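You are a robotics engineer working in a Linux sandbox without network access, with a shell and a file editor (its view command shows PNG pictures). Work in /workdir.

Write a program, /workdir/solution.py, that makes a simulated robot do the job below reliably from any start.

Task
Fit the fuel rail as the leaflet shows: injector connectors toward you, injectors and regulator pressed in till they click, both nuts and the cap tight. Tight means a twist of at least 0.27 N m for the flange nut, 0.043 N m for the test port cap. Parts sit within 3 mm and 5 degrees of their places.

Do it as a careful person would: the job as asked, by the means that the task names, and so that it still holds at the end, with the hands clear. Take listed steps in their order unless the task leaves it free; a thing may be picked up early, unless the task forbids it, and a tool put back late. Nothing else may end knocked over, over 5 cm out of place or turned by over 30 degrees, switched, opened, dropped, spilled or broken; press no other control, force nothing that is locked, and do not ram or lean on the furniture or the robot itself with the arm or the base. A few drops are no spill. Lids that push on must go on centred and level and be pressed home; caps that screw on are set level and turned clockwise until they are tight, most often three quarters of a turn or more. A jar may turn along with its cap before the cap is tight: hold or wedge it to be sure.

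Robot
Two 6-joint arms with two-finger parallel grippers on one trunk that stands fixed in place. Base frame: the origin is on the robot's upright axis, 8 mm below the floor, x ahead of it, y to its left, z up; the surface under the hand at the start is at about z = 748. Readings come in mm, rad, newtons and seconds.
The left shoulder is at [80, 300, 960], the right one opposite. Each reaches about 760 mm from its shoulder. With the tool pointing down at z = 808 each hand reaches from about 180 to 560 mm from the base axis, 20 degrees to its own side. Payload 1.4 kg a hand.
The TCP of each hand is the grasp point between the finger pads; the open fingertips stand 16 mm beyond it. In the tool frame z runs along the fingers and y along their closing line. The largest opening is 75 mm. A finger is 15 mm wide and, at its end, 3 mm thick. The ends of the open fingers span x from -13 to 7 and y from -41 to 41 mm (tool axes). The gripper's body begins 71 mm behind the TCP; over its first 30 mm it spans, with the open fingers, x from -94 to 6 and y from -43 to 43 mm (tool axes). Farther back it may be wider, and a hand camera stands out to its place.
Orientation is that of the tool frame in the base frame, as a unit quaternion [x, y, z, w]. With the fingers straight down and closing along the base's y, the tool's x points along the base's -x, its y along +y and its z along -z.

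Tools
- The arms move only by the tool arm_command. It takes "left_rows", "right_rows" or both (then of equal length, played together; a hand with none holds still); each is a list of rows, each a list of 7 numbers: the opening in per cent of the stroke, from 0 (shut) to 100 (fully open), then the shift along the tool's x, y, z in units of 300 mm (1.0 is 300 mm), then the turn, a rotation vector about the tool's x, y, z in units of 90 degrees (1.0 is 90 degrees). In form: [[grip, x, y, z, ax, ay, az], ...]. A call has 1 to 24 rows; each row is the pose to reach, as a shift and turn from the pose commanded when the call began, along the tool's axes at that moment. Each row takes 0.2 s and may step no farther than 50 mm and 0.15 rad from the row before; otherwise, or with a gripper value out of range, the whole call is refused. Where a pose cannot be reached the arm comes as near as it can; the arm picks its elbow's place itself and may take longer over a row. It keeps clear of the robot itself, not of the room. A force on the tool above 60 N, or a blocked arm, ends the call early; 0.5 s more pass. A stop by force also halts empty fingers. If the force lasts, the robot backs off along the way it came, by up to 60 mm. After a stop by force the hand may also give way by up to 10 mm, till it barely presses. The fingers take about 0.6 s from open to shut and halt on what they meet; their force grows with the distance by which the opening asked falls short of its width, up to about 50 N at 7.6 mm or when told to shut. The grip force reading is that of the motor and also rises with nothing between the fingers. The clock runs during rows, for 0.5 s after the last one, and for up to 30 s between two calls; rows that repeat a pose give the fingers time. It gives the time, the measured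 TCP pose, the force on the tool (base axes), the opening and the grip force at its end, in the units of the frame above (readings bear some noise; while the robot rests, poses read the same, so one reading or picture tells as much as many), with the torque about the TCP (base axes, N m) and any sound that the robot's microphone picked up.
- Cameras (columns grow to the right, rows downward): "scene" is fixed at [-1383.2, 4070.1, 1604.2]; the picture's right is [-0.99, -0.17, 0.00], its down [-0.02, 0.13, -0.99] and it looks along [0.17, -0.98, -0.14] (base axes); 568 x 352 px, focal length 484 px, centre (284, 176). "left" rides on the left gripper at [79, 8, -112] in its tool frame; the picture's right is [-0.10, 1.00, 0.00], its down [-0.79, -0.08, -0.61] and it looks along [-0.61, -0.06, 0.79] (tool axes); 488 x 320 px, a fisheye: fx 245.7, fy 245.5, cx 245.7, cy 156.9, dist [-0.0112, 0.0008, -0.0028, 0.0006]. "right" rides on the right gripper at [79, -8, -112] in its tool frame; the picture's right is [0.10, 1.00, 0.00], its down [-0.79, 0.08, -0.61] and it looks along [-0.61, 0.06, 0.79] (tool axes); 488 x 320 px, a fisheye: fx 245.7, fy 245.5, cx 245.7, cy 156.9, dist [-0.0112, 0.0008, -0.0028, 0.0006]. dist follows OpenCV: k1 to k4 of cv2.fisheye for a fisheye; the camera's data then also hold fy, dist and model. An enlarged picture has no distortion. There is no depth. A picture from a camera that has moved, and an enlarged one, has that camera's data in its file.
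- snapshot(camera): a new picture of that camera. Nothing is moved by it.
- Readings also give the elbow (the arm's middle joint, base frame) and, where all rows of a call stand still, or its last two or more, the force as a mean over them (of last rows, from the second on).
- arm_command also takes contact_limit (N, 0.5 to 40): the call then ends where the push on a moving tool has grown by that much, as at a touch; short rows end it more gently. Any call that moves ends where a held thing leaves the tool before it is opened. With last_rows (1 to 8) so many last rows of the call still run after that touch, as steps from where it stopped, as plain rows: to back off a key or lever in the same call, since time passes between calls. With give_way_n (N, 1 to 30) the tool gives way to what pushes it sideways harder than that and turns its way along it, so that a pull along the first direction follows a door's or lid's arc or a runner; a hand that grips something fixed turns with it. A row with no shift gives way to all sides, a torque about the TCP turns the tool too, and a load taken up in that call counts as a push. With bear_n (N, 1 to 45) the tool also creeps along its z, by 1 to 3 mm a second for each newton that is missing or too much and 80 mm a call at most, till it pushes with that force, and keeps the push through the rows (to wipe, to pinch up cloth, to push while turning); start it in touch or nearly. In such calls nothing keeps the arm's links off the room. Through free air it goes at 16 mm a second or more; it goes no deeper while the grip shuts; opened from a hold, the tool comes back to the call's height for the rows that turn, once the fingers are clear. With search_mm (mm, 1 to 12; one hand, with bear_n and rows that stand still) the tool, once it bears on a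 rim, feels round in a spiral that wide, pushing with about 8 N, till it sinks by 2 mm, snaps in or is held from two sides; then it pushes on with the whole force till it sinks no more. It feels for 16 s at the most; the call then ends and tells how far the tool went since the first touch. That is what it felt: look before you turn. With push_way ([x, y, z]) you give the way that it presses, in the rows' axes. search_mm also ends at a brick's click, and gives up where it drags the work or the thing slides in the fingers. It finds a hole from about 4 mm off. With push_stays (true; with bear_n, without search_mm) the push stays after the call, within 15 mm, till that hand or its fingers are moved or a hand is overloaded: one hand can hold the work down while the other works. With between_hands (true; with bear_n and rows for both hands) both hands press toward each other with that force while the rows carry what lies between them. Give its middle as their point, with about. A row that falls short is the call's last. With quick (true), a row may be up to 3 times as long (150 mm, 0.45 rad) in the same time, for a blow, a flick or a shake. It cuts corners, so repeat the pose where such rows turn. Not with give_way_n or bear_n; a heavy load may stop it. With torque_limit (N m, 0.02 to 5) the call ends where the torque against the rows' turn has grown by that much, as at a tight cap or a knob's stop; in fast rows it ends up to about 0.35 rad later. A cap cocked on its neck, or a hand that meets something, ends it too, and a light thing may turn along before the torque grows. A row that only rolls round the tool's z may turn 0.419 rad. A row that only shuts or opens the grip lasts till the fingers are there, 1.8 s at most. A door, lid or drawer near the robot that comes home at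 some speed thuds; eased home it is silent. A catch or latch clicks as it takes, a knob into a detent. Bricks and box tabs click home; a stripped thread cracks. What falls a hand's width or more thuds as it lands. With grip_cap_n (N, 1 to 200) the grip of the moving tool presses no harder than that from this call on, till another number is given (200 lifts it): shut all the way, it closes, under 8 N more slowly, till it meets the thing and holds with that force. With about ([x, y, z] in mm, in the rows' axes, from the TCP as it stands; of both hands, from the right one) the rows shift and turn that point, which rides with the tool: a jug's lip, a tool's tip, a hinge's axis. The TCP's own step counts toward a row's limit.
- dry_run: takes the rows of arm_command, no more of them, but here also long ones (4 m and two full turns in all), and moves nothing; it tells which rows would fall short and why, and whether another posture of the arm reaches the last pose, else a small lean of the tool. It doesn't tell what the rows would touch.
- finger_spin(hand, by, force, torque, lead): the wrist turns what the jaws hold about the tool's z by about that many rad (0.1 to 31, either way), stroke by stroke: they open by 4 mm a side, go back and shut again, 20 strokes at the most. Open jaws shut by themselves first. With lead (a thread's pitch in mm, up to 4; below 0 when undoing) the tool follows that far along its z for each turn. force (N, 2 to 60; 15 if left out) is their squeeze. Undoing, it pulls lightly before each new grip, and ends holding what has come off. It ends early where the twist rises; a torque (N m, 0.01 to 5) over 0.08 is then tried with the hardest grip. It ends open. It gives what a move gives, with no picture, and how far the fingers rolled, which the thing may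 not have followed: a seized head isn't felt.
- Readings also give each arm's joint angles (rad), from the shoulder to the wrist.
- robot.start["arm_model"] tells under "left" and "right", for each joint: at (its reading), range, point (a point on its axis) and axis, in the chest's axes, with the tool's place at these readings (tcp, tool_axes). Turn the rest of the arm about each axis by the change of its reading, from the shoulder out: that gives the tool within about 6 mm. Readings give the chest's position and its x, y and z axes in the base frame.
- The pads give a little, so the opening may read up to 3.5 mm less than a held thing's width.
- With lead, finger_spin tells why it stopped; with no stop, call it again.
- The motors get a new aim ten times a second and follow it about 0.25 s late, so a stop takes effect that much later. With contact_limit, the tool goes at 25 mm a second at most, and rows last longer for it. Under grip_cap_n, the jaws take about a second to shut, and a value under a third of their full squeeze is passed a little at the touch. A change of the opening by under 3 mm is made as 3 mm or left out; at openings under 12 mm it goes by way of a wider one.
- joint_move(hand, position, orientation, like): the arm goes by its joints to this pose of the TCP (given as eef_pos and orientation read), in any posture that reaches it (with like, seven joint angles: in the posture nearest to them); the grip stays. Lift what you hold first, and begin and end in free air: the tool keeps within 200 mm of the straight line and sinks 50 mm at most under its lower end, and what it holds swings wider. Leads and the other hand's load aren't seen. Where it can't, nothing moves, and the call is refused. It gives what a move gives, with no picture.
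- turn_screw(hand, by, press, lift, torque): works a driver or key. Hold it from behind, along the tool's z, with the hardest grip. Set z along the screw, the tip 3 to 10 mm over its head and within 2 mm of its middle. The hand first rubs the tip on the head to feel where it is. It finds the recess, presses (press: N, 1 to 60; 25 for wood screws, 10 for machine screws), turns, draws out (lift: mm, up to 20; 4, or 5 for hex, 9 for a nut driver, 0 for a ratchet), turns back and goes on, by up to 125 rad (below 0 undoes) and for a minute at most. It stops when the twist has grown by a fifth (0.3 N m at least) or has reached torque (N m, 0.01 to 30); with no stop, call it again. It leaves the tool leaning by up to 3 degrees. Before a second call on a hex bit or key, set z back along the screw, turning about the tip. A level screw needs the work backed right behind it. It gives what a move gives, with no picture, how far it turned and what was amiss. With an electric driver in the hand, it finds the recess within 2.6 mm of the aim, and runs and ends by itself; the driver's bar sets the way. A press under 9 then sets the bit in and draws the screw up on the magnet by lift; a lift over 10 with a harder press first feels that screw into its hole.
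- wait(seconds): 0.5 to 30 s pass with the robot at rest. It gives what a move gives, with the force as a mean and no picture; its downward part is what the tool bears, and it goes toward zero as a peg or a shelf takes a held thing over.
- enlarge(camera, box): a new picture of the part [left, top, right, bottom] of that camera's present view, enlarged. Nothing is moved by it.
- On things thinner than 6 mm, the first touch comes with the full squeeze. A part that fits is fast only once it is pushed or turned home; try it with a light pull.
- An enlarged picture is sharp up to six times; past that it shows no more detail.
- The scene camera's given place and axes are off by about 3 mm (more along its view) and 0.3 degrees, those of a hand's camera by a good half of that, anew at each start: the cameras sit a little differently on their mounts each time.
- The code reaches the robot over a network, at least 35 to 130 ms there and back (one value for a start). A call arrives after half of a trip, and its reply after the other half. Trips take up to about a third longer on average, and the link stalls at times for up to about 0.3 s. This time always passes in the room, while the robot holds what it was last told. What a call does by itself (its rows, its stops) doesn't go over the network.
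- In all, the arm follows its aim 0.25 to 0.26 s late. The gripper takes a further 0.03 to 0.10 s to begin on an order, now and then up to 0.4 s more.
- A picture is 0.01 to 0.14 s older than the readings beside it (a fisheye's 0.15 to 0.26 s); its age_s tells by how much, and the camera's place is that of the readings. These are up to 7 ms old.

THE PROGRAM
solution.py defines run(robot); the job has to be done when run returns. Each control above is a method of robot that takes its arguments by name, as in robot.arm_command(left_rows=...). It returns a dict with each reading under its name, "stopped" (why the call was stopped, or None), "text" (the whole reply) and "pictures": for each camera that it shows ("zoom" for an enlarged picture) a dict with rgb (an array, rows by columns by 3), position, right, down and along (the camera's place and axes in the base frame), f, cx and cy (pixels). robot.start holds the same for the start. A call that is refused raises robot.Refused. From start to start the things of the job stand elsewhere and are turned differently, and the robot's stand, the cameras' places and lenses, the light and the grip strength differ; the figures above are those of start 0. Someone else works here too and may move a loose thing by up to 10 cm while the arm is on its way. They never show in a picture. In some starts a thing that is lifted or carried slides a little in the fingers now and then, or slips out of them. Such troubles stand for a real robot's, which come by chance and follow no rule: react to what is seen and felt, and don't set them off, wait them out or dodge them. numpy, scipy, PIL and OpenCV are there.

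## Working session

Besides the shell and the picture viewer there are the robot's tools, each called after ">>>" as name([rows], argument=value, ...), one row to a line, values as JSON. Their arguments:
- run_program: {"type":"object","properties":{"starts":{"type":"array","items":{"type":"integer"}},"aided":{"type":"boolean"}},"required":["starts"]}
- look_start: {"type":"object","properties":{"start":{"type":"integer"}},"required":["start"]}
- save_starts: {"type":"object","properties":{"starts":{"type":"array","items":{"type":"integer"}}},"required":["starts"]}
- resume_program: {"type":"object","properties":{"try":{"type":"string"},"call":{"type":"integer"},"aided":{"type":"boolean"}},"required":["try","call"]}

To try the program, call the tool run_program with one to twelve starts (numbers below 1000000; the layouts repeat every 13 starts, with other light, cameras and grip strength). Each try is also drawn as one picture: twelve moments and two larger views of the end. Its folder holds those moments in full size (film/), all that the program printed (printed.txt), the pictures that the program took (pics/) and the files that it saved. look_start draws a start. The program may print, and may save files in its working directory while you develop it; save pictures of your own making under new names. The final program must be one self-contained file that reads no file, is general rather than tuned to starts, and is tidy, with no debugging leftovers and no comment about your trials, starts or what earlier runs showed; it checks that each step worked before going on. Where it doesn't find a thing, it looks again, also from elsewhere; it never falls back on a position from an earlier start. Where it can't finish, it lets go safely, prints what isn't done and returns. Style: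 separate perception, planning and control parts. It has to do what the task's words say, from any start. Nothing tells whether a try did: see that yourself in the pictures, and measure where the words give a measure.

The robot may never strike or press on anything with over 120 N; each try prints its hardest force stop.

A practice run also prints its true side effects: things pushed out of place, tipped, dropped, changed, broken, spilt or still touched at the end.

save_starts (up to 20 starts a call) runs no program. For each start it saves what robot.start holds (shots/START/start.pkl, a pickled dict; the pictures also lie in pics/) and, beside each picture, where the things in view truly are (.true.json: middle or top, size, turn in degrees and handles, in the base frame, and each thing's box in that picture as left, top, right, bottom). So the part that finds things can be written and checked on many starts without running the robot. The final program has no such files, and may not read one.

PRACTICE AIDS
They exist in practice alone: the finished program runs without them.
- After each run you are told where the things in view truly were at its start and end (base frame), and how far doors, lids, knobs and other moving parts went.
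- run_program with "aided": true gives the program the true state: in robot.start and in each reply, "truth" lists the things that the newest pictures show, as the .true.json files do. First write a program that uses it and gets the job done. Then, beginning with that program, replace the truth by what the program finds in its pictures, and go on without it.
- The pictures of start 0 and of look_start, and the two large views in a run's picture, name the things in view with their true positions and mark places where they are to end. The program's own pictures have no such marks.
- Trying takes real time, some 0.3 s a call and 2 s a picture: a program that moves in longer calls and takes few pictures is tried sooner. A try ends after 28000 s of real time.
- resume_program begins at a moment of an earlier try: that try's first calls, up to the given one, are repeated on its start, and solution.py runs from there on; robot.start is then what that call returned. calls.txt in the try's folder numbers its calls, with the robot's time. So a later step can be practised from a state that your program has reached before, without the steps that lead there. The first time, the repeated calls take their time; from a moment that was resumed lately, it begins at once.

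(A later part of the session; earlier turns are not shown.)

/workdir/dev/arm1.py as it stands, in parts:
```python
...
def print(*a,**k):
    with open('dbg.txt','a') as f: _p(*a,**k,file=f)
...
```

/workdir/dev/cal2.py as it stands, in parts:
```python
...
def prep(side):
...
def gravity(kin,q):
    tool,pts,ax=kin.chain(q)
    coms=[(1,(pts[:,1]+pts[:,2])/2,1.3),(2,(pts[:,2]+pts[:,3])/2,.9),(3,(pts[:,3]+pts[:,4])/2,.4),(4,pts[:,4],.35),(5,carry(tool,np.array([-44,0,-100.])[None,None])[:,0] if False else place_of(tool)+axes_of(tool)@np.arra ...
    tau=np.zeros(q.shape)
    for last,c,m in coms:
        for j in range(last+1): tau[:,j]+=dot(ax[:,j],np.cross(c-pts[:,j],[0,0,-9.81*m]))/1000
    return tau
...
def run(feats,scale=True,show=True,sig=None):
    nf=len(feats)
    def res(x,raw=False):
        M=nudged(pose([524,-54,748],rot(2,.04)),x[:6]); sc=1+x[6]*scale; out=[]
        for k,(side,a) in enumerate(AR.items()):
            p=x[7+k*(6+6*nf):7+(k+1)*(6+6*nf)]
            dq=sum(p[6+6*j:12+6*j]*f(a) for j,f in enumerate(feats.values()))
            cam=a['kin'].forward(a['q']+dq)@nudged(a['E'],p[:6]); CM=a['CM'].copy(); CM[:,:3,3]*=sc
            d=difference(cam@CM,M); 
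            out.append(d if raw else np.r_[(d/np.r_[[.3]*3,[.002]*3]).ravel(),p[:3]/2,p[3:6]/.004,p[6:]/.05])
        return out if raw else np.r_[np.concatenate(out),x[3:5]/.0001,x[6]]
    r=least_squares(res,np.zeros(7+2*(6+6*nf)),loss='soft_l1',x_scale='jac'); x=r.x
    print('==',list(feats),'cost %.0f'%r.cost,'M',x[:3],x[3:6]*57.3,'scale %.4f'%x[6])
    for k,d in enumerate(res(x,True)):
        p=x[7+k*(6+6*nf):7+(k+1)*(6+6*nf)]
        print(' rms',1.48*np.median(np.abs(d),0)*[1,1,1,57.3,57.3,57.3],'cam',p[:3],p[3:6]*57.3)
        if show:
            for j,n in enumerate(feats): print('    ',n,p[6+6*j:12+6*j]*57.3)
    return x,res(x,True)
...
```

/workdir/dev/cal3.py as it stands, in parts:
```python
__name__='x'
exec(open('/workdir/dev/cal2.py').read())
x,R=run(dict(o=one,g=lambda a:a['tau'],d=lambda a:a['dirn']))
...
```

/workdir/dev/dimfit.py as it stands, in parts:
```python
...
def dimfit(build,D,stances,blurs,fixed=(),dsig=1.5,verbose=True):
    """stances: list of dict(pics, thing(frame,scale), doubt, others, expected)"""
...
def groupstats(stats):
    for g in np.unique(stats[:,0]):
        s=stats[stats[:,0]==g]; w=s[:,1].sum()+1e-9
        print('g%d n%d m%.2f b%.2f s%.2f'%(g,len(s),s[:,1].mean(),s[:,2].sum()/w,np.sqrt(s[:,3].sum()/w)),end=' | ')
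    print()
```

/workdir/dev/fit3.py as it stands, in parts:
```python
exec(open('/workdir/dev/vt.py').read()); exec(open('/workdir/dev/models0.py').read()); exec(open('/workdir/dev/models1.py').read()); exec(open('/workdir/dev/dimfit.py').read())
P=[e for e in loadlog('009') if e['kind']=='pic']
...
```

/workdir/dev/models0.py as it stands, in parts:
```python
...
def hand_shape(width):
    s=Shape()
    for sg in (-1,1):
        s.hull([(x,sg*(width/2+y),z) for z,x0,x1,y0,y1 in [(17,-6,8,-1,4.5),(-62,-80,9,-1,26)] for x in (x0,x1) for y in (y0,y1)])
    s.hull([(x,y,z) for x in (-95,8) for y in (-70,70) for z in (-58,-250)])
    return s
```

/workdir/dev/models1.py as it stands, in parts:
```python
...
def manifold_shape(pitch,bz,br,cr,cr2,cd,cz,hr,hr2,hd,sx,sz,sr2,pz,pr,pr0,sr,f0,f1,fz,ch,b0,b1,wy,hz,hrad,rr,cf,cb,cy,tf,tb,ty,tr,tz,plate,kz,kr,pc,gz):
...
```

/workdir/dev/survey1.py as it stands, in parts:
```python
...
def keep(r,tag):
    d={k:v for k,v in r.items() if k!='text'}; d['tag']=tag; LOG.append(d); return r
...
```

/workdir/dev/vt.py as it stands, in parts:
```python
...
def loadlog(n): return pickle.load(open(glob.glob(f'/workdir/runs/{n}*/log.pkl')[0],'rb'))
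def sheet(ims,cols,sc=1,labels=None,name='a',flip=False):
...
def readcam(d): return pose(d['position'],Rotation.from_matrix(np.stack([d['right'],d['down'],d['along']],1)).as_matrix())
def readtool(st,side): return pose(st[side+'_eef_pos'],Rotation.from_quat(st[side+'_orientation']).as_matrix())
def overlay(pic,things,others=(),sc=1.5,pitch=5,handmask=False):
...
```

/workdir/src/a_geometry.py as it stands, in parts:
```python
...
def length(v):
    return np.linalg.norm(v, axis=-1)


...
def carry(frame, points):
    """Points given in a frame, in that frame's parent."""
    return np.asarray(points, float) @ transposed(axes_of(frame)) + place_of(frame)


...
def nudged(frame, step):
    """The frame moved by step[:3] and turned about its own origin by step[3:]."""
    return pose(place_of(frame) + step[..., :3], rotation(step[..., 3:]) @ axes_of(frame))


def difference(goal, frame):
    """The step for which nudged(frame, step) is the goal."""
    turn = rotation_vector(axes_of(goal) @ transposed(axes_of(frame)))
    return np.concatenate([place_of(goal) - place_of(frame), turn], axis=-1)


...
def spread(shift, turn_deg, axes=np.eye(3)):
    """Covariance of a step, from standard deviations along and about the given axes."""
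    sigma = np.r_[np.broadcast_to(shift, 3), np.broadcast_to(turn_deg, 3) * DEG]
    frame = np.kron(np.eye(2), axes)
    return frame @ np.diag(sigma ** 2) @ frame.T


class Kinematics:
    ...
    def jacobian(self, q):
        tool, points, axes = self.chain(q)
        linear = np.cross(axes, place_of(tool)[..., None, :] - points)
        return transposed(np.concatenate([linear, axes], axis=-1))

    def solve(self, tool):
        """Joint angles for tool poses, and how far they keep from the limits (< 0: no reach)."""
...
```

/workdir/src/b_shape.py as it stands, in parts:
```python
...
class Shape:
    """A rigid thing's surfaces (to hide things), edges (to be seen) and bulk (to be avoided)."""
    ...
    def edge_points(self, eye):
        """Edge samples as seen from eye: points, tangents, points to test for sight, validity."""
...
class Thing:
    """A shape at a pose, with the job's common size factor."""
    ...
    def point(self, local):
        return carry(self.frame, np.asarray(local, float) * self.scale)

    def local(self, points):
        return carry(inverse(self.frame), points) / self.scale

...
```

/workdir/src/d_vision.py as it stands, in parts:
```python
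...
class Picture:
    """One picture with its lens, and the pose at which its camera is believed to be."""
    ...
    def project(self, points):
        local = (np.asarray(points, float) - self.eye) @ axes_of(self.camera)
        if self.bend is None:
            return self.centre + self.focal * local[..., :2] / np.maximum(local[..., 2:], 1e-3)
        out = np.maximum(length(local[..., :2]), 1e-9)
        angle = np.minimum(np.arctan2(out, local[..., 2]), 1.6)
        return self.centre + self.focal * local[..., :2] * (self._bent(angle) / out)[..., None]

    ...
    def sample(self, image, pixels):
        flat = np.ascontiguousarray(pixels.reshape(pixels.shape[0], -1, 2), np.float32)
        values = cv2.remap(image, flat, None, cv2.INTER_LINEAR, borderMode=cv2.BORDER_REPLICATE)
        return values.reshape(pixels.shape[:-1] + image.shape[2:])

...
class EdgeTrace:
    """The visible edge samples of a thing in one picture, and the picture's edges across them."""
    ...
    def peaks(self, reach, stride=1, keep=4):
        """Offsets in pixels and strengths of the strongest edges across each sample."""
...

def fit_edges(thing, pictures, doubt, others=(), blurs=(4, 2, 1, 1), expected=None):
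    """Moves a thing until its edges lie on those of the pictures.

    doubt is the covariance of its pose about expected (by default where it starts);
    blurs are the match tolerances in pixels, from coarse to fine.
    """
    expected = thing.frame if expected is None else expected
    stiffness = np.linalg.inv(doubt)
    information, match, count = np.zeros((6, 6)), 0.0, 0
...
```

```bash
cd /workdir && cat > dev/fit4.py <<'E'
__name__='x'
exec(open('/workdir/dev/cal2.py').read().replace("loss='soft_l1'","loss='cauchy',f_scale=2")); exec(open('/workdir/dev/models0.py').read()); exec(open('/workdir/dev/models1.py').read()); exec(open('/workdir/dev/dimfit.py').read())
P=[e for e in loadlog('009') if e['kind']=='pic']
D,F=pickle.load(open(sys.argv[1],'rb'))
for s,f in zip(S,F): s['M']=f[1]
AR={s:prep(s) for s in('left','right')}
for a in AR.values(): a['tau']=gravity(a['kin'],a['q'])
feats=dict(o=one,g=lambda a:a['tau'],d=lambda a:a['dirn'])
x,R=run(feats); R=np.vstack(R)
hs=hand_shape(75); sh=manifold_shape(**D)
def mk(e): return Picture(e['pic'],readcam(e['pic']),Thing('hand',hs,readtool(e['state'],e['side'])))
ST=[dict(pics=[mk(e) for e in P[i+1:i+3]],thing=Thing('m',sh,nudged(fr,-r)),doubt=spread(1.5,.15),i=i) for (i,fr,_),r in zip(F,R)]
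D,stats=dimfit(manifold_shape,D,ST,(4,3,3,2,1.5,1,1,.8,.8),fixed=('pitch','plate'),dsig=1)
print(np.sort([s['match'] for s in ST])[:10]); groupstats(stats[(stats[:,0]<50)|(stats[:,0]>95)])
pickle.dump((D,[(s['i'],s['thing'].frame,s['info']) for s in ST]),open('/workdir/dev/fit4.pkl','wb'))
for s,st in zip(S,ST): s['M']=st['thing'].frame
AR={s:prep(s) for s in('left','right')}
for a in AR.values(): a['tau']=gravity(a['kin'],a['q'])
x,R=run(feats); R=np.vstack(R); print(np.sort(np.abs(R),0)[-4:]*[1,1,1,57,57,57])
ims=[overlay(ST[k]['pics'][j],[ST[k]['thing']],sc=1.5,pitch=7) for k,j in ((15,0),(10,0),(58,0),(41,0))]
sheet(ims,2,1,flip=True)
E
time python3 dev/fit4.py dev/fit3.pkl
```

```text
== ['o', 'g', 'd'] cost 794 M [-6.97 -7.99  3.63] [ 0.   0.  -1.6] scale -0.0036
 rms [1.02 0.76 0.36 0.11 0.13 0.11] cam [ 1.99 -0.21 -6.59] [-0.1   0.05  0.02]
     o [-1.67  0.51 -0.32 -0.34  0.72  2.86]
     g [-0.    0.02  0.01  0.15  0.05  1.21]
     d [-0.05 -0.08 -0.02 -0.02 -0.12 -0.08]
 rms [0.65 0.71 0.58 0.16 0.21 0.16] cam [-1.79 -1.68  1.57] [ 0.12 -0.29  0.05]
     o [-1.16 -0.08  0.63  2.68 -0.83  1.78]
     g [-0.    0.03 -0.02 -0.02  0.57  0.47]
     d [-0.08 -0.03  0.01 -0.04 -0.11 -0.1 ]
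blur 4 match 0.887 max dd 2.03
blur 3 match 0.895 max dd 0.73
blur 3 match 0.896 max dd 0.09
blur 2 match 0.876 max dd 0.33
blur 1.5 match 0.854 max dd 0.25
blur 1 match 0.811 max dd 0.27
blur 1 match 0.810 max dd 0.04
blur 0.8 match 0.777 max dd 0.05
blur 0.8 match 0.777 max dd 0.01
dict(pitch=91.00,bz=71.11,br=17.53,cr=13.63,cr2=12.99,cd=1.99,cz=66.10,hr=6.97,hr2=6.96,hd=0.06,sx=45.17,sz=154.51,sr2=3.51,pz=110.90,pr=10.16,pr0=13.97,sr=4.12,f0=-38.70,f1=-25.88,fz=57.66,ch=-0.01,b0=93.06,b1=106.21,wy=175.76,hz=30.12,hrad=18.29,rr=21.91,cf=-65.63,cb=130.73,cy=202.16,tf=-52.86,tb=120.65,ty=191.56,tr=8.48,tz=6.76,plate=6.00,kz=47.55,kr=4.08,pc=0.05,gz=67.50)
weak: []
[0.66 0.68 0.7  0.7  0.71 0.72 0.73 0.73 0.74 0.74]
g0 n1349 m0.77 b0.10 s0.34 | g1 n402 m0.69 b0.02 s0.36 | g2 n1967 m0.58 b-0.05 s0.39 | g3 n7518 m0.78 b-0.03 s0.28 | g4 n1362 m0.77 b0.12 s0.35 | g5 n409 m0.70 b0.03 s0.36 | g6 n1968 m0.59 b-0.03 s0.38 | g7 n7519 m0.79 b0.02 s0.28 | g8 n220 m0.33 b0.34 s0.44 | g10 n592 m0.51 b0.17 s0.40 | g11 n7031 m0.53 b0.03 s0.28 | g12 n13405 m0.86 b0.01 s0.15 | g13 n13401 m0.86 b0.02 s0.15 | g14 n9746 m0.69 b-0.08 s0.27 | g15 n239 m0.67 b-0.03 s0.32 | g16 n339 m0.78 b-0.01 s0.27 | g17 n14951 m0.80 b-0.01 s0.23 | g18 n14953 m0.80 b-0.01 s0.23 | g20 n28 m0.87 b0.09 s0.19 | g21 n97 m0.73 b0.03 s0.19 | g22 n12154 m0.88 b-0.04 s0.20 | g23 n12167 m0.88 b-0.03 s0.20 | g24 n4861 m0.71 b-0.17 s0.30 | g25 n380 m0.59 b0.14 s0.44 | g26 n500 m0.61 b-0.05 s0.38 | g27 n11550 m0.88 b-0.06 s0.21 | g28 n11564 m0.88 b-0.06 s0.21 | g30 n18 m0.65 b-0.46 s0.51 | g31 n146 m0.40 b0.17 s0.38 | g32 n423 m0.75 b-0.01 s0.26 | g33 n607 m0.70 b0.01 s0.24 | g34 n1754 m0.62 b0.04 s0.31 | g35 n80 m0.75 b-0.00 s0.26 | g36 n119 m0.71 b0.04 s0.30 | g37 n3753 m0.82 b-0.02 s0.20 | g38 n2922 m0.74 b0.01 s0.21 |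 g39 n1699 m0.67 b-0.05 s0.26 | g40 n1369 m0.63 b-0.02 s0.30 | g41 n1464 m0.83 b0.04 s0.21 | g42 n1458 m0.83 b0.04 s0.22 | g44 n2021 m0.83 b0.04 s0.22 | g45 n2795 m0.67 b-0.02 s0.23 | g46 n1721 m0.71 b-0.15 s0.31 | g47 n2181 m0.71 b-0.02 s0.28 | g48 n1051 m0.78 b0.04 s0.22 | g49 n1054 m0.70 b-0.04 s0.23 | g96 n2320 m0.80 b-0.00 s0.22 | g97 n1968 m0.80 b0.06 s0.21 | g98 n1942 m0.80 b-0.01 s0.18 | g99 n495 m0.66 b0.10 s0.24 | g100 n1166 m0.74 b-0.03 s0.27 | g101 n1070 m0.79 b0.02 s0.24 | g102 n408 m0.71 b0.02 s0.29 | g103 n2445 m0.80 b0.03 s0.22 | g104 n2689 m0.79 b0.04 s0.21 | g105 n2224 m0.80 b-0.03 s0.19 | g106 n559 m0.66 b0.10 s0.24 | g107 n1411 m0.69 b-0.06 s0.27 | g108 n1434 m0.80 b0.00 s0.21 | g109 n538 m0.68 b0.00 s0.28 | g110 n763 m0.60 b-0.04 s0.31 | g111 n1193 m0.57 b-0.01 s0.28 | g112 n799 m0.59 b-0.04 s0.31 | g113 n447 m0.83 b0.01 s0.32 | g114 n445 m0.85 b-0.04 s0.27 | g115 n228 m0.78 b0.11 s0.32 | g116 n473 m0.75 b0.08 s0.35 | 
== ['o', 'g', 'd'] cost 309 M [-6.83 -7.54  3.37] [ 0.   0.  -1.5] scale -0.0006
 rms [0.67 0.64 0.39 0.11 0.11 0.12] cam [ 2.86 -0.18 -6.08] [-0.1   0.02  0.02]
     o [-1.64  0.24 -0.87 -0.15  0.76  2.81]
     g [-0.    0.03  0.11  0.07  0.36  1.38]
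     d [-0.04 -0.09 -0.02 -0.02 -0.12 -0.07]
 rms [0.25 0.66 0.44 0.1  0.07 0.13] cam [-1.05 -1.97  2.4 ] [ 0.1  -0.3   0.06]
     o [-1.09 -0.08 -0.55  3.06 -0.86  1.76]
     g [-0.    0.04  0.11  0.13  0.87 -0.15]
     d [-0.07 -0.05 -0.   -0.05 -0.1  -0.09]
[[1.41 1.68 0.95 0.2  0.28 0.2 ]
 [1.72 1.71 0.96 0.21 0.28 0.22]
 [2.02 1.83 1.07 0.22 0.38 0.23]
 [2.32 2.2  1.26 0.22 0.43 0.28]]
real	1m5.090s
user	2m2.884s
sys	0m0.461s
```

```bash
cd /workdir && cat > dev/cal4.py <<'E'
__name__='x'
exec(open('/workdir/dev/cal2.py').read())
D,F=pickle.load(open('/workdir/dev/fit4.pkl','rb'))
for s,f in zip(S,F): s['M']=f[1]
AR={s:prep(s) for s in('left','right')}
for a in AR.values(): a['tau']=gravity(a['kin'],a['q'])
g=lambda a:a['tau']; d=lambda a:a['dirn']
run(dict(o=one))
run(dict(o=one,d=d))
run(dict(o=one,l=lambda a:a['lag']*57.3))
run(dict(o=one,l=lambda a:np.sign(a['lag'])))
run(dict(o=one,d=d,l=lambda a:a['lag']*57.3))
run(dict(o=one,d=d,q=lambda a:a['q']))
run(dict(o=one,d=d,s=lambda a:np.sin(a['q']),c=lambda a:np.cos(a['q'])-1))
run(dict(o=one,d=d,g=g,s=lambda a:np.tanh(a['tau']/.03)))
E
python3 dev/cal4.py
```

```text
== ['o'] cost 455 M [-6.1  -7.91  4.17] [-0.    0.   -1.42] scale 0.0025
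 rms [0.91 1.01 1.09 0.14 0.13 0.14] cam [ 2.76 -0.22 -8.07] [-0.13  0.12  0.02]
     o [-1.59  0.63 -0.44 -0.15  0.76  2.8 ]
 rms [0.62 1.48 0.79 0.16 0.14 0.1 ] cam [-0.86 -2.4  -0.85] [ 0.08 -0.23  0.06]
     o [-1.18  0.47  0.04  2.87 -0.85  1.61]
== ['o', 'd'] cost 309 M [-5.97 -7.21  4.73] [ 0.    0.   -1.44] scale 0.0004
 rms [0.82 0.75 0.46 0.12 0.13 0.14] cam [ 2.8  -0.15 -7.82] [-0.1  -0.01  0.02]
     o [-1.54  0.81 -0.68  0.04  0.73  2.85]
     d [-0.05 -0.08 -0.02 -0.04 -0.12 -0.08]
 rms [0.32 0.64 0.48 0.13 0.1  0.12] cam [-1.34 -2.17 -0.24] [ 0.08 -0.29  0.05]
     o [-1.09  0.59 -0.21  3.04 -0.88  1.72]
     d [-0.06 -0.05 -0.01 -0.05 -0.11 -0.09]
== ['o', 'l'] cost 327 M [-6.08 -7.68  2.67] [ 0.    0.   -1.52] scale 0.0016
 rms [0.82 0.99 0.53 0.12 0.1  0.13] cam [ 2.84  0.06 -6.38] [-0.06  0.03  0.01]
     o [-1.59  0.61 -0.33 -0.15  0.75  2.88]
     l [-0.14 -0.27 -0.15 -0.08 -0.24 -0.17]
 rms [0.45 0.95 0.46 0.12 0.1  0.11] cam [-0.62 -2.09  0.46] [ 0.08 -0.32  0.05]
     o [-1.14  0.5   0.09  2.82 -0.86  1.72]
     l [-0.29 -0.2  -0.09 -0.1  -0.22 -0.18]
== ['o', 'l'] cost 352 M [-5.84 -7.69  2.74] [ 0.    0.   -1.51] scale 0.0006
 rms [0.85 0.96 0.62 0.11 0.11 0.12] cam [ 2.79 -0.11 -6.56] [-0.06  0.05  0.02]
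     o [-1.58  0.66 -0.31 -0.24  0.78  2.88]
     l [ 0.01 -0.07 -0.06 -0.03 -0.1  -0.07]
 rms [0.4  1.17 0.57 0.12 0.1  0.14] cam [-0.93 -2.09  0.5 ] [ 0.1  -0.3   0.05]
     o [-1.16  0.54  0.12  2.75 -0.84  1.71]
     l [-0.03 -0.04  0.01 -0.02 -0.1  -0.09]
== ['o', 'd', 'l'] cost 287 M [-5.89 -7.48  3.83] [ 0.    0.   -1.49] scale 0.0011
 rms [0.76 0.73 0.48 0.11 0.11 0.12] cam [ 2.86 -0.12 -7.32] [-0.08 -0.01  0.02]
     o [-1.55  0.78 -0.6  -0.01  0.73  2.89]
     d [-0.05 -0.07 -0.02 -0.02 -0.06 -0.06]
     l [-0.08 -0.08 -0.08 -0.06 -0.14 -0.04]
 rms [0.33 0.73 0.49 0.12 0.1  0.08] cam [-1.05 -2.17 -0.02] [ 0.08 -0.32  0.05]
     o [-1.12  0.54 -0.06  2.93 -0.86  1.74]
     d [-0.06 -0.03 -0.01 -0.01  0.02  0.07]
     l [-0.19 -0.14 -0.07 -0.1  -0.26 -0.28]
== ['o', 'd', 'q'] cost 289 M [-7.82 -8.96  4.24] [ 0.    0.   -1.61] scale 0.0046
 rms [0.57 0.85 0.52 0.12 0.12 0.11] cam [ 3.4  -0.29 -7.23] [-0.11  0.    0.02]
     o [-1.6   0.27 -0.48  0.17  0.75  2.78]
     d [-0.05 -0.08 -0.02 -0.04 -0.12 -0.07]
     q [ 0.3   0.48  0.31  0.08  0.   -0.03]
 rms [0.31 0.67 0.36 0.1  0.07 0.09] cam [-0.58 -2.15  1.37] [ 0.08 -0.33  0.05]
     o [-1.41 -0.43  0.34  3.48 -0.88  1.73]
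     d [-0.07 -0.05 -0.01 -0.05 -0.1  -0.11]
     q [ 0.49  0.59  0.15 -0.13 -0.26  0.1 ]
== ['o', 'd', 's', 'c'] cost 273 M [-7.8  -8.77  3.51] [ 0.    0.   -1.61] scale 0.0040
 rms [0.55 0.6  0.48 0.1  0.1  0.09] cam [ 3.51  0.03 -6.18] [-0.07  0.    0.01]
     o [-1.31  0.2  -0.44  0.12  0.84  2.79]
     d [-0.04 -0.08 -0.02 -0.05 -0.12 -0.07]
     s [ 1.55  0.6   0.32  0.15  0.11 -0.03]
     c [-1.98  0.06  0.09 -0.05  2.79  0.03]
 rms [0.28 0.59 0.45 0.1  0.07 0.09] cam [-0.65 -2.14  1.54] [ 0.09 -0.34  0.05]
     o [-1.36 -0.38  0.51  2.88 -0.9   1.75]
     d [-0.07 -0.05 -0.01 -0.05 -0.11 -0.11]
     s [ 0.36  0.37  0.14  0.63 -0.25  0.11]
     c [-0.43 -0.45 -0.28  0.53 -0.08 -0.08]
== ['o', 'd', 'g', 's'] cost 282 M [-7.05 -7.66  3.87] [ 0.    0.   -1.46] scale -0.0006
 rms [0.72 0.79 0.41 0.11 0.12 0.1 ] cam [ 2.88 -0.28 -6.29] [-0.1   0.01  0.02]
     o [-1.66  0.13 -0.5  -0.01  0.77  2.75]
     d [-0.04 -0.09 -0.02 -0.03 -0.12 -0.07]
     g [-0.    0.03  0.12 -0.04  0.91 -0.06]
     s [-0.    0.13 -0.5  -0.01 -0.06  0.08]
 rms [0.19 0.76 0.47 0.09 0.07 0.13] cam [-1.19 -2.04  2.07] [ 0.09 -0.26  0.05]
     o [-1.1  -0.09 -0.13  1.51 -0.84  1.71]
     d [-0.05 -0.05 -0.   -0.04 -0.1  -0.1 ]
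     g [-0.    0.04  0.07  0.19 -0.41  0.34]
     s [ 0.   -0.09 -0.13  1.51  0.14 -0.03]
```

```bash
cd /workdir && cat > /tmp/v.py <<'E'
exec(open('/workdir/dev/vt.py').read())
L=loadlog('010'); P=[e for e in L if e['kind']=='pic']
own=[e for e in P if e['tag']=='own']
print(len(own),[ (e['side'][0],e['state'][e['side']+'_width'],e['pic']['rgb'].shape,round(e['pic']['f'])) for e in own])
sheet([own[k]['pic']['rgb'] for k in (1,4,7,11,13,16,19,23)],4,.95,flip=False)
E
python3 /tmp/v.py
```

```text
24 [('l', 74.9, (320, 488, 3), 246), ('l', 74.9, (488, 488, 3), 211), ('l', 74.9, (488, 488, 3), 632), ('l', 50.0, (320, 488, 3), 246), ('l', 50.0, (488, 488, 3), 211), ('l', 50.0, (488, 488, 3), 632), ('l', 24.8, (320, 488, 3), 246), ('l', 24.8, (488, 488, 3), 211), ('l', 24.8, (488, 488, 3), 632), ('l', 0.0, (320, 488, 3), 246), ('l', 0.0, (488, 488, 3), 211), ('l', 0.0, (488, 488, 3), 632), ('r', 74.9, (320, 488, 3), 246), ('r', 74.9, (488, 488, 3), 211), ('r', 74.9, (488, 488, 3), 632), ('r', 50.0, (320, 488, 3), 246), ('r', 50.0, (488, 488, 3), 211), ('r', 50.0, (488, 488, 3), 632), ('r', 24.8, (320, 488, 3), 246), ('r', 24.8, (488, 488, 3), 211), ('r', 24.8, (488, 488, 3), 632), ('r', 0.0, (320, 488, 3), 246), ('r', 0.0, (488, 488, 3), 211), ('r', 0.0, (488, 488, 3), 632)]
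```

View /workdir/pics/a.png

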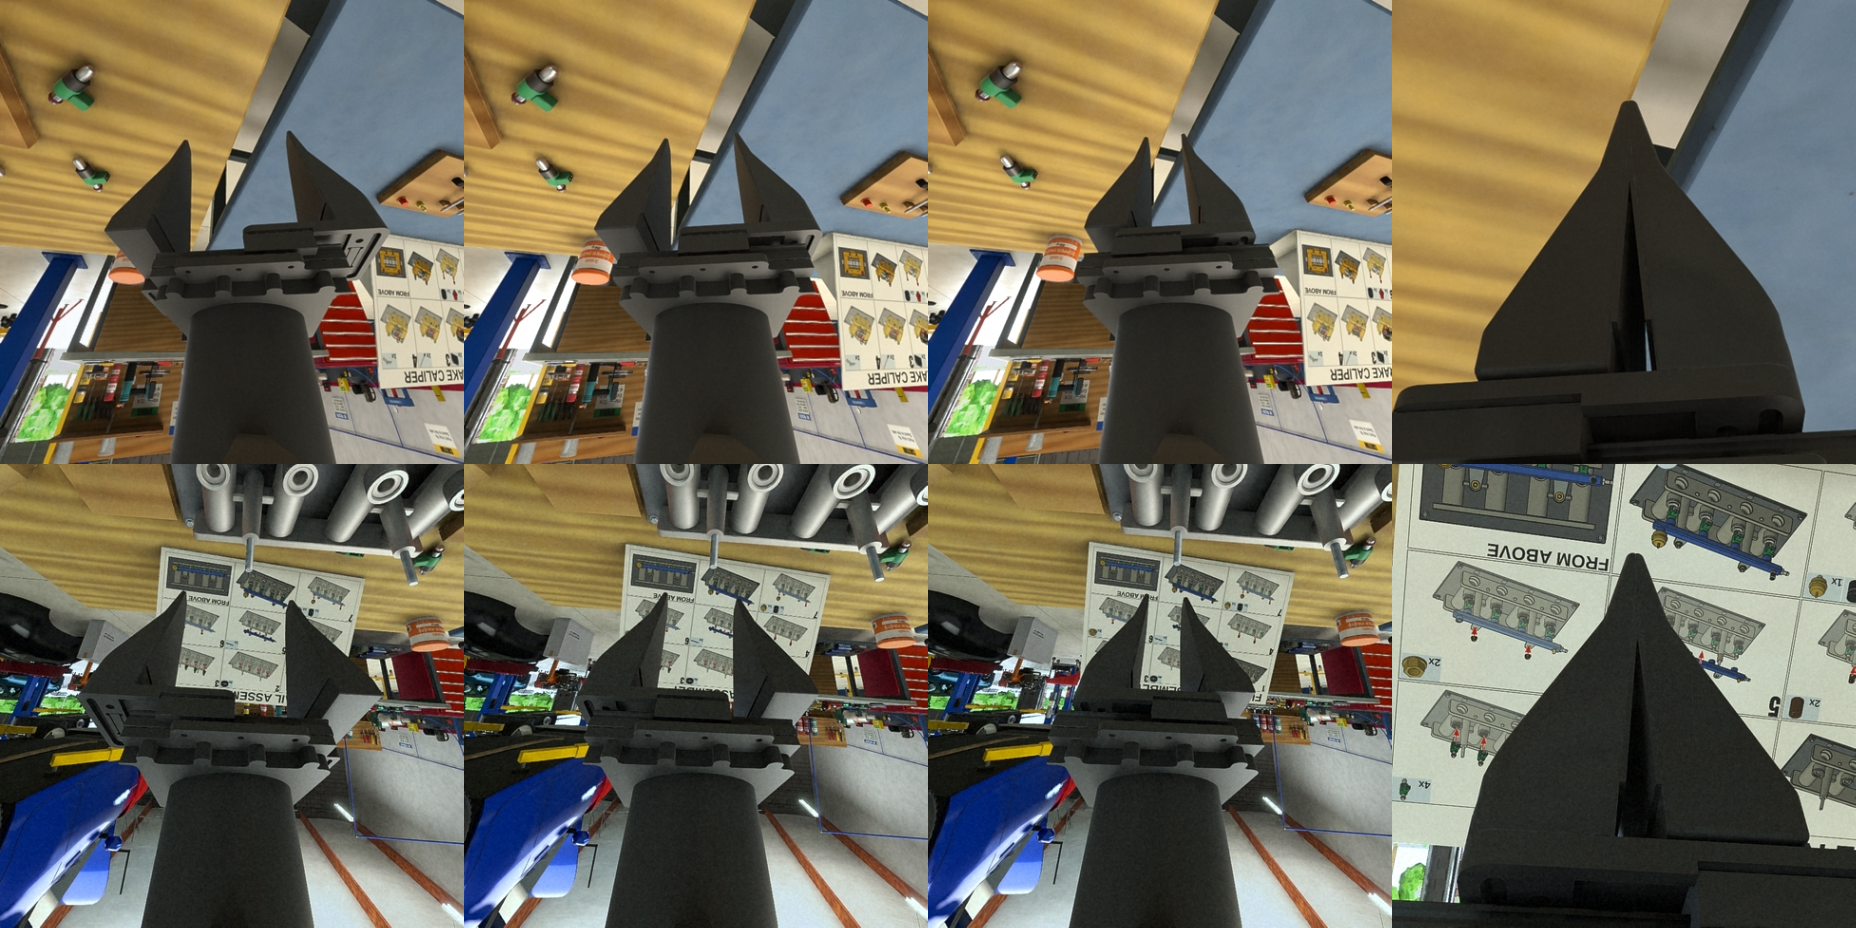

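```bash
cd /workdir && cat > /tmp/v.py <<'E'
exec(open('/workdir/dev/vt.py').read())
L=loadlog('010'); P=[e for e in L if e['kind']=='pic']
o=[e for e in P if e['tag']=='other']
print(len(o))
ims=[e['pic']['rgb'] for e in o[1::2]]
ims=[np.clip(255*(i/255.)**.55,0,255).astype(np.uint8) for i in ims]
sheet(ims,4,.95,flip=True,labels=range(len(ims)))
E
python3 /tmp/v.py
```

```text
32
```

View /workdir/pics/a.png

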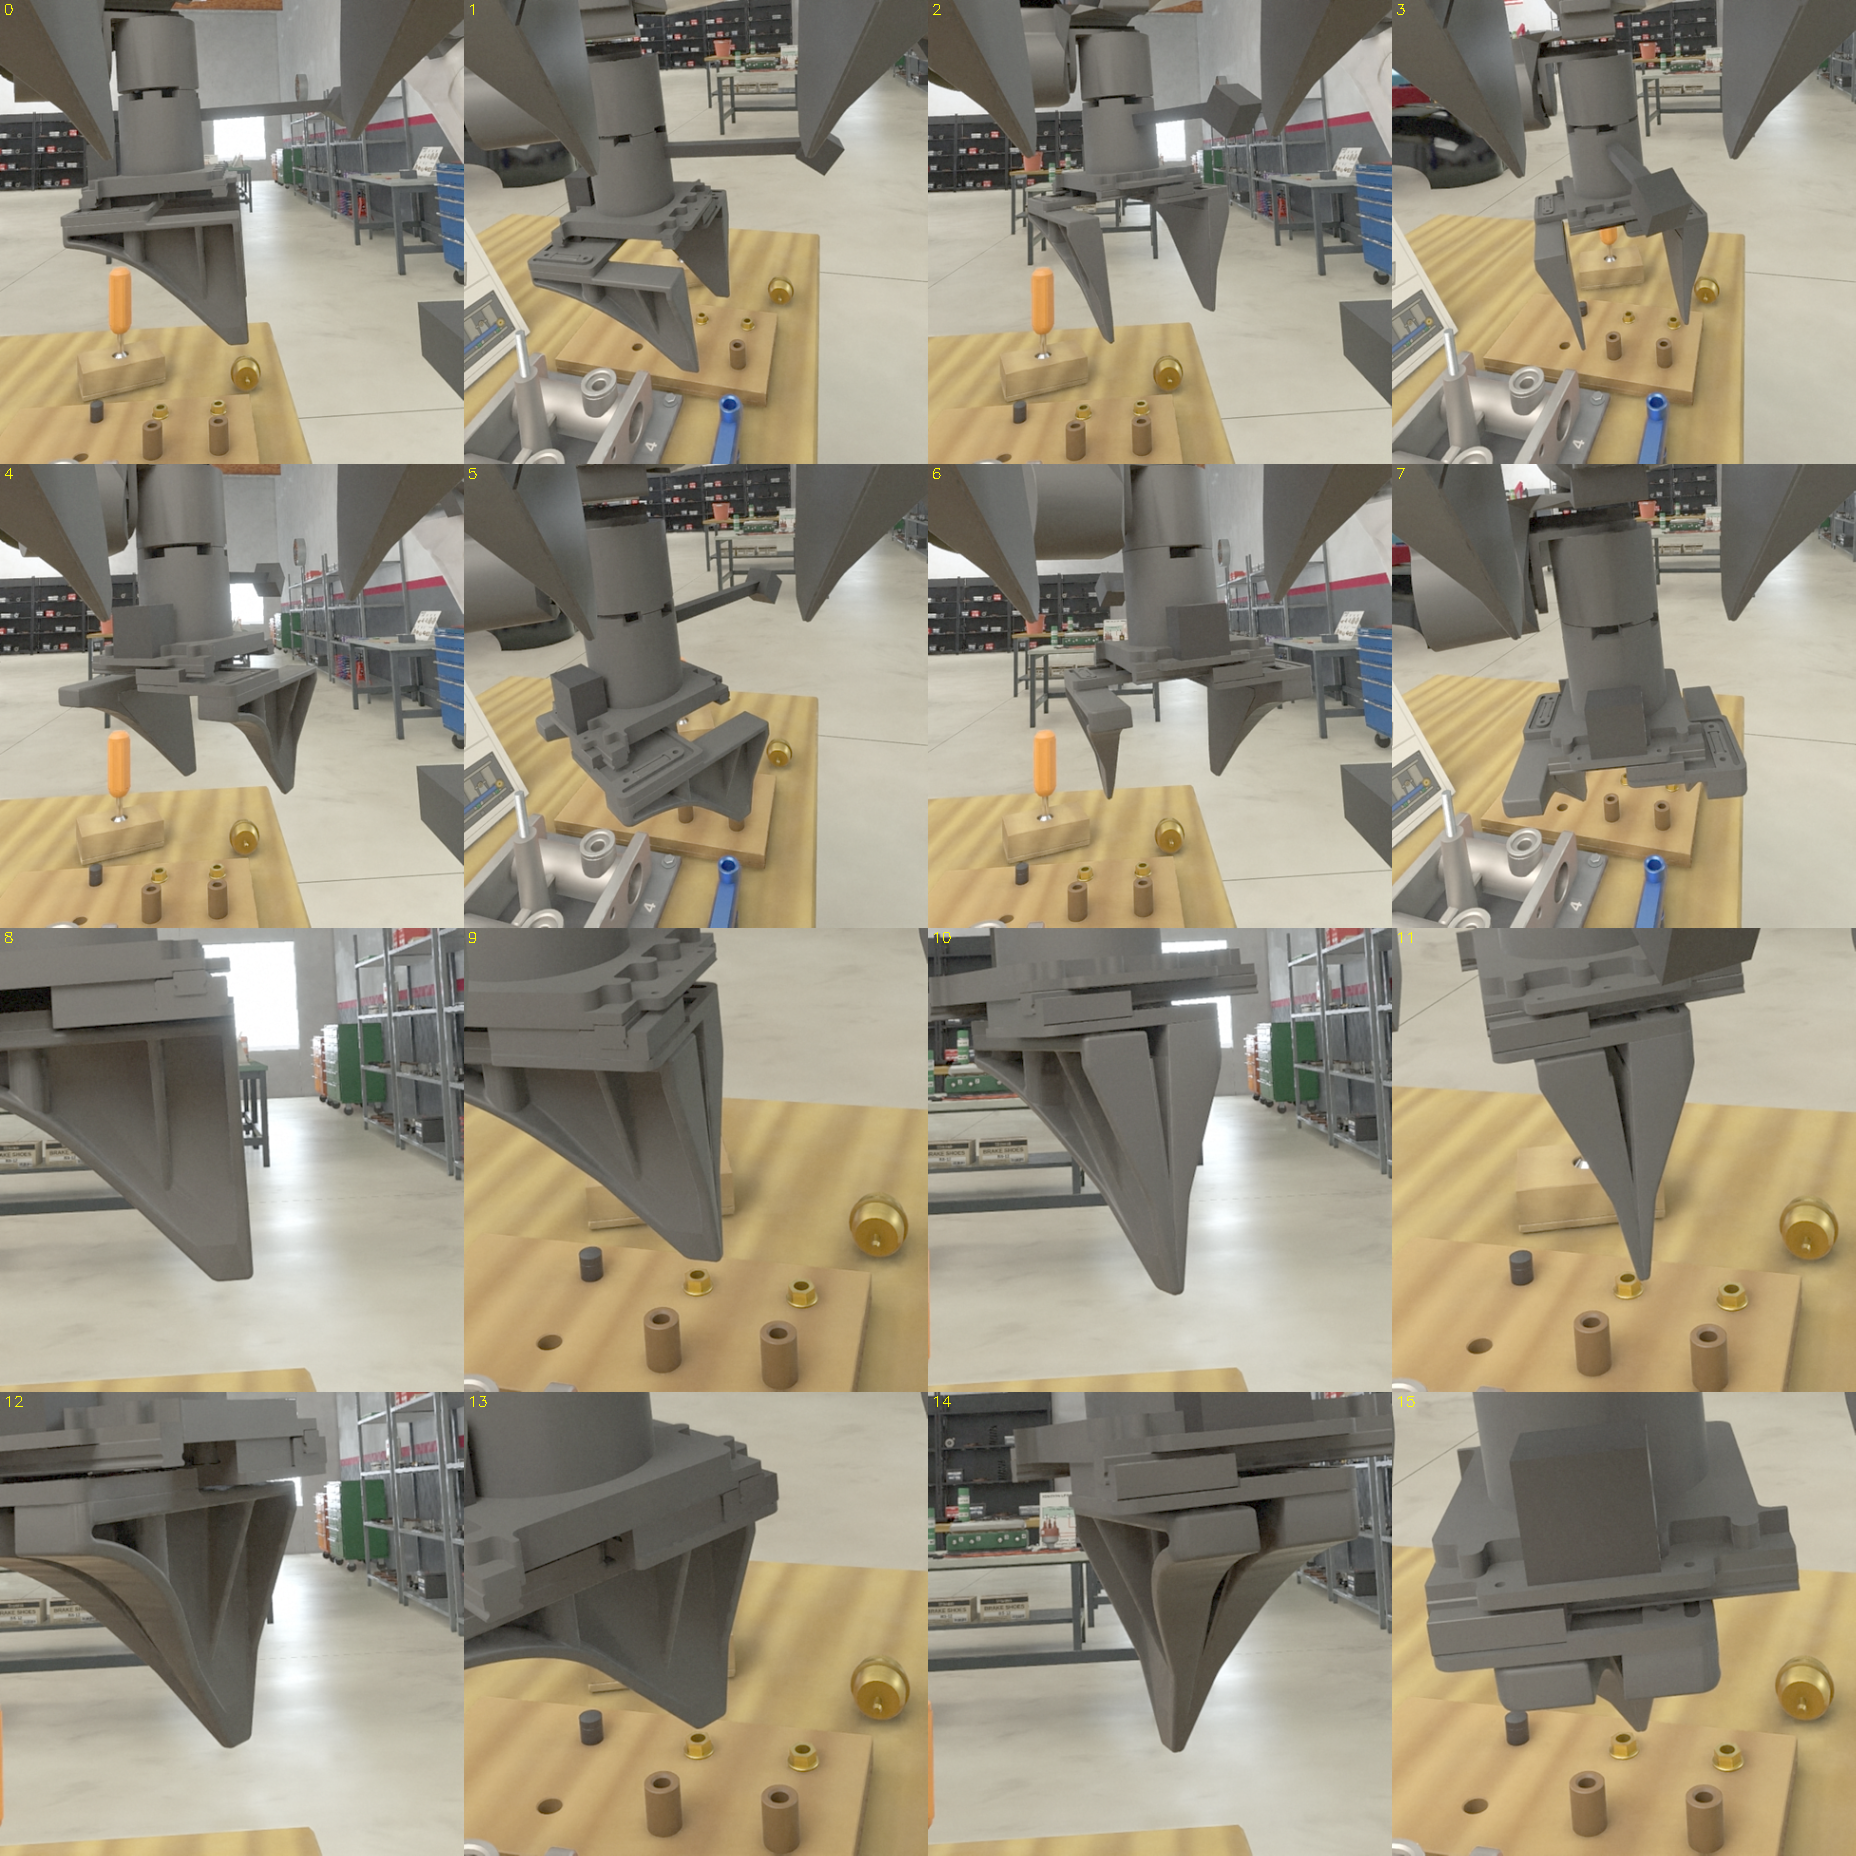

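```bash
cd /workdir && cat > dev/dimfit.py <<'E'
# offline joint fit of a parametric shape's dimensions and of per-stance poses; pictures may carry .extra (tuple passed first to build)
_counts={}; _mode=['free',0,()]
def _st(span):
    if _mode[0]=='frozen': n=_counts[_mode[2]][_mode[1]]; _mode[1]+=1
    else: n=max(2,int(span/.7)); _counts.setdefault(_mode[2],[]).append(n)
    return (np.arange(n)+.5)/n
Shape._stations=staticmethod(_st)
def dimfit(build,D,stances,blurs,fixed=(),dsig=1.5,verbose=True):
    """stances: list of dict(pics, thing(frame,scale), doubt, others, expected)"""
    names=[k for k in D if k not in fixed]; n=len(names); D0=dict(D)
    extras={getattr(p,'extra',()) for st in stances for p in st['pics']}
    for blur in blurs:
        _counts.clear(); base={}; var={}
        for ex in extras:
            _mode[:]=['free',0,ex]; base[ex]=build(*ex,**D); var[ex]=[]
            for k in names:
                _mode[:]=['frozen',0,ex]; var[ex].append(build(*ex,**{**D,k:D[k]+.02}))
        _mode[:]=['free',0,None]
        stride=max(1,int(round(blur/2.5))); S=[]
        for st in stances:
            t=st['thing']; J=[];O=[];W=[];G=[];MM=[]
            st.setdefault('expected',t.frame)
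            vp={}
            for p in st['pics']:
                ex=getattr(p,'extra',()); t.shape=base[ex]
                tr=EdgeTrace(p,t,st.get('others',()),3+blur/2)
                if len(tr.rows)<3: continue
                key=(tuple(p.eye),ex)
                if key not in vp: vp[key]=[v.edge_points(t.local(p.eye))[0] for v in var[ex]]
                Jd=np.stack([dot(t.point(v[tr.rows])-tr.points,tr.jacobian[:,:3])/.02 for v in vp[key]],1) if n else np.zeros((len(tr.rows),0))
                o,w=tr.peaks(int(np.ceil(3*blur/stride)),stride); J.append(np.hstack([tr.jacobian,Jd]));O.append(o);W.append(w);G.append(t.shape.edges[tr.rows,10]);MM.append(length(tr.jacobian[:,:3]))
                p._smooth.clear()
            if J: S.append((st,np.vstack(J),np.vstack(O),np.vstack(W),np.concatenate(G),np.concatenate(MM)))
        dd=np.zeros(n); xs=[np.zeros(6) for _ in S]
        for sigma in blur*np.array([1.2,1,1,.8,.8,.7]):
            A=np.eye(n)/dsig**2; b=-np.array([D[k]-D0[k] for k in names])/dsig**2; keep=[]; stats=[]
            for (st,J,O,W,G,MM),x in zip(S,xs):
                mis=O-(J@np.r_[x,dd])[:,None]; v=W**2*np.exp(-.5*(mis/sigma)**2); v/=v.sum(1,keepdims=True)+.08
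                H=J.T@(J*v.sum(1)[:,None])/(2*sigma)**2; g=J.T@(v*O).sum(1)/(2*sigma)**2; K=np.linalg.inv(st['doubt'])
                st['info']=H[:6,:6]; st['match']=v.sum(1).mean(); st['count']=len(J)
                Hi=np.linalg.inv(H[:6,:6]+K); g6=g[:6]-K@difference(st['thing'].frame,st['expected'])
                A+=H[6:,6:]-H[6:,:6]@Hi@H[:6,6:]; b+=g[6:]-H[6:,:6]@Hi@g6; keep.append((Hi,g6,H[:6,6:]))
                stats.append(np.c_[G,v.sum(1),(v*mis).sum(1)/MM,(v*mis**2).sum(1)/MM**2])
            dd=np.linalg.solve(A,b); xs=[Hi@(g6-B@dd) for Hi,g6,B in keep]
        for (st,*_),x in zip(S,xs): st['thing']=st['thing'].at(nudged(st['thing'].frame,x))
        for k,d in zip(names,dd): D[k]+=d
        if verbose: print('blur',blur,'match %.3f'%np.mean([s[0]['match'] for s in S]),'max dd %.2f'%(np.abs(dd).max() if n else 0),end=' | ')
    sd=np.sqrt(np.diag(np.linalg.inv(A)))
    if n: print('\ndict('+','.join(f'{k}={D[k]:.2f}' for k in D)+')'); print('weak:',[(k,round(float(s),2)) for k,s in zip(names,sd) if s>.1])
    for st in stances: st['thing'].shape=build(*getattr(st['pics'][0],'extra',()),**D)
    return D,np.vstack(stats)
def groupstats(stats):
    for g in np.unique(stats[:,0]):
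        s=stats[stats[:,0]==g]; w=s[:,1].sum()+1e-9
        print('g%d n%d m%.2f b%.2f s%.2f'%(g,len(s),s[:,1].mean(),s[:,2].sum()/w,np.sqrt(s[:,3].sum()/w)),end=' | ')
    print()
E
cat > /tmp/v.py <<'E'
exec(open('/workdir/dev/vt.py').read())
L=loadlog('010'); P=[e for e in L if e['kind']=='pic']
own=[e for e in P if e['tag']=='own']
# rectify own views onto the plane x=6 of the tool
ims=[]
for k in (2,11,14,23,1,13):
    e=own[k]; p=Picture(e['pic'],readcam(e['pic']),None); T=readtool(e['state'],e['side'])
    yy,zz=np.meshgrid(np.arange(-70,70,.25),np.arange(25,-75,-.25))
    pts=carry(T,np.stack([6+0*yy,yy,zz],-1)); im=p.sample(p.rgb,p.project(pts))
    im=np.clip(255*(im/255.)**.55,0,255).astype(np.uint8)
    for y in range(-70,70,10): im[::4,int((y+70)*4)]=(255,0,0) if y else (0,255,0)
    for z in range(20,-75,-10): im[int((25-z)*4),::4]=(255,0,0) if z else (0,255,0)
    ims.append(im)
o=[e for e in P if e['tag']=='other']
for k in (1,17):
    e=o[k]; p=Picture(e['pic'],readcam(e['pic']),None); T=readtool(e['other'],'right'); w=e['other']['right_width']
    xx,zz=np.meshgrid(np.arange(-110,30,.25),np.arange(15,-85,-.25))
    pts=carry(T,np.stack([xx,w/2+3+0*xx,zz],-1)); im=p.sample(p.rgb,p.project(pts))
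    im=np.clip(255*(im/255.)**.55,0,255).astype(np.uint8)
    for y in range(-110,30,10): im[::4,int((y+110)*4)]=(255,0,0) if y else (0,255,0)
    for z in range(10,-85,-10): im[int((15-z)*4),::4]=(255,0,0) if z else (0,255,0)
    ims.append(im)
sheet(ims,3,1)
E
python3 /tmp/v.py
```

```text
(no output)
```

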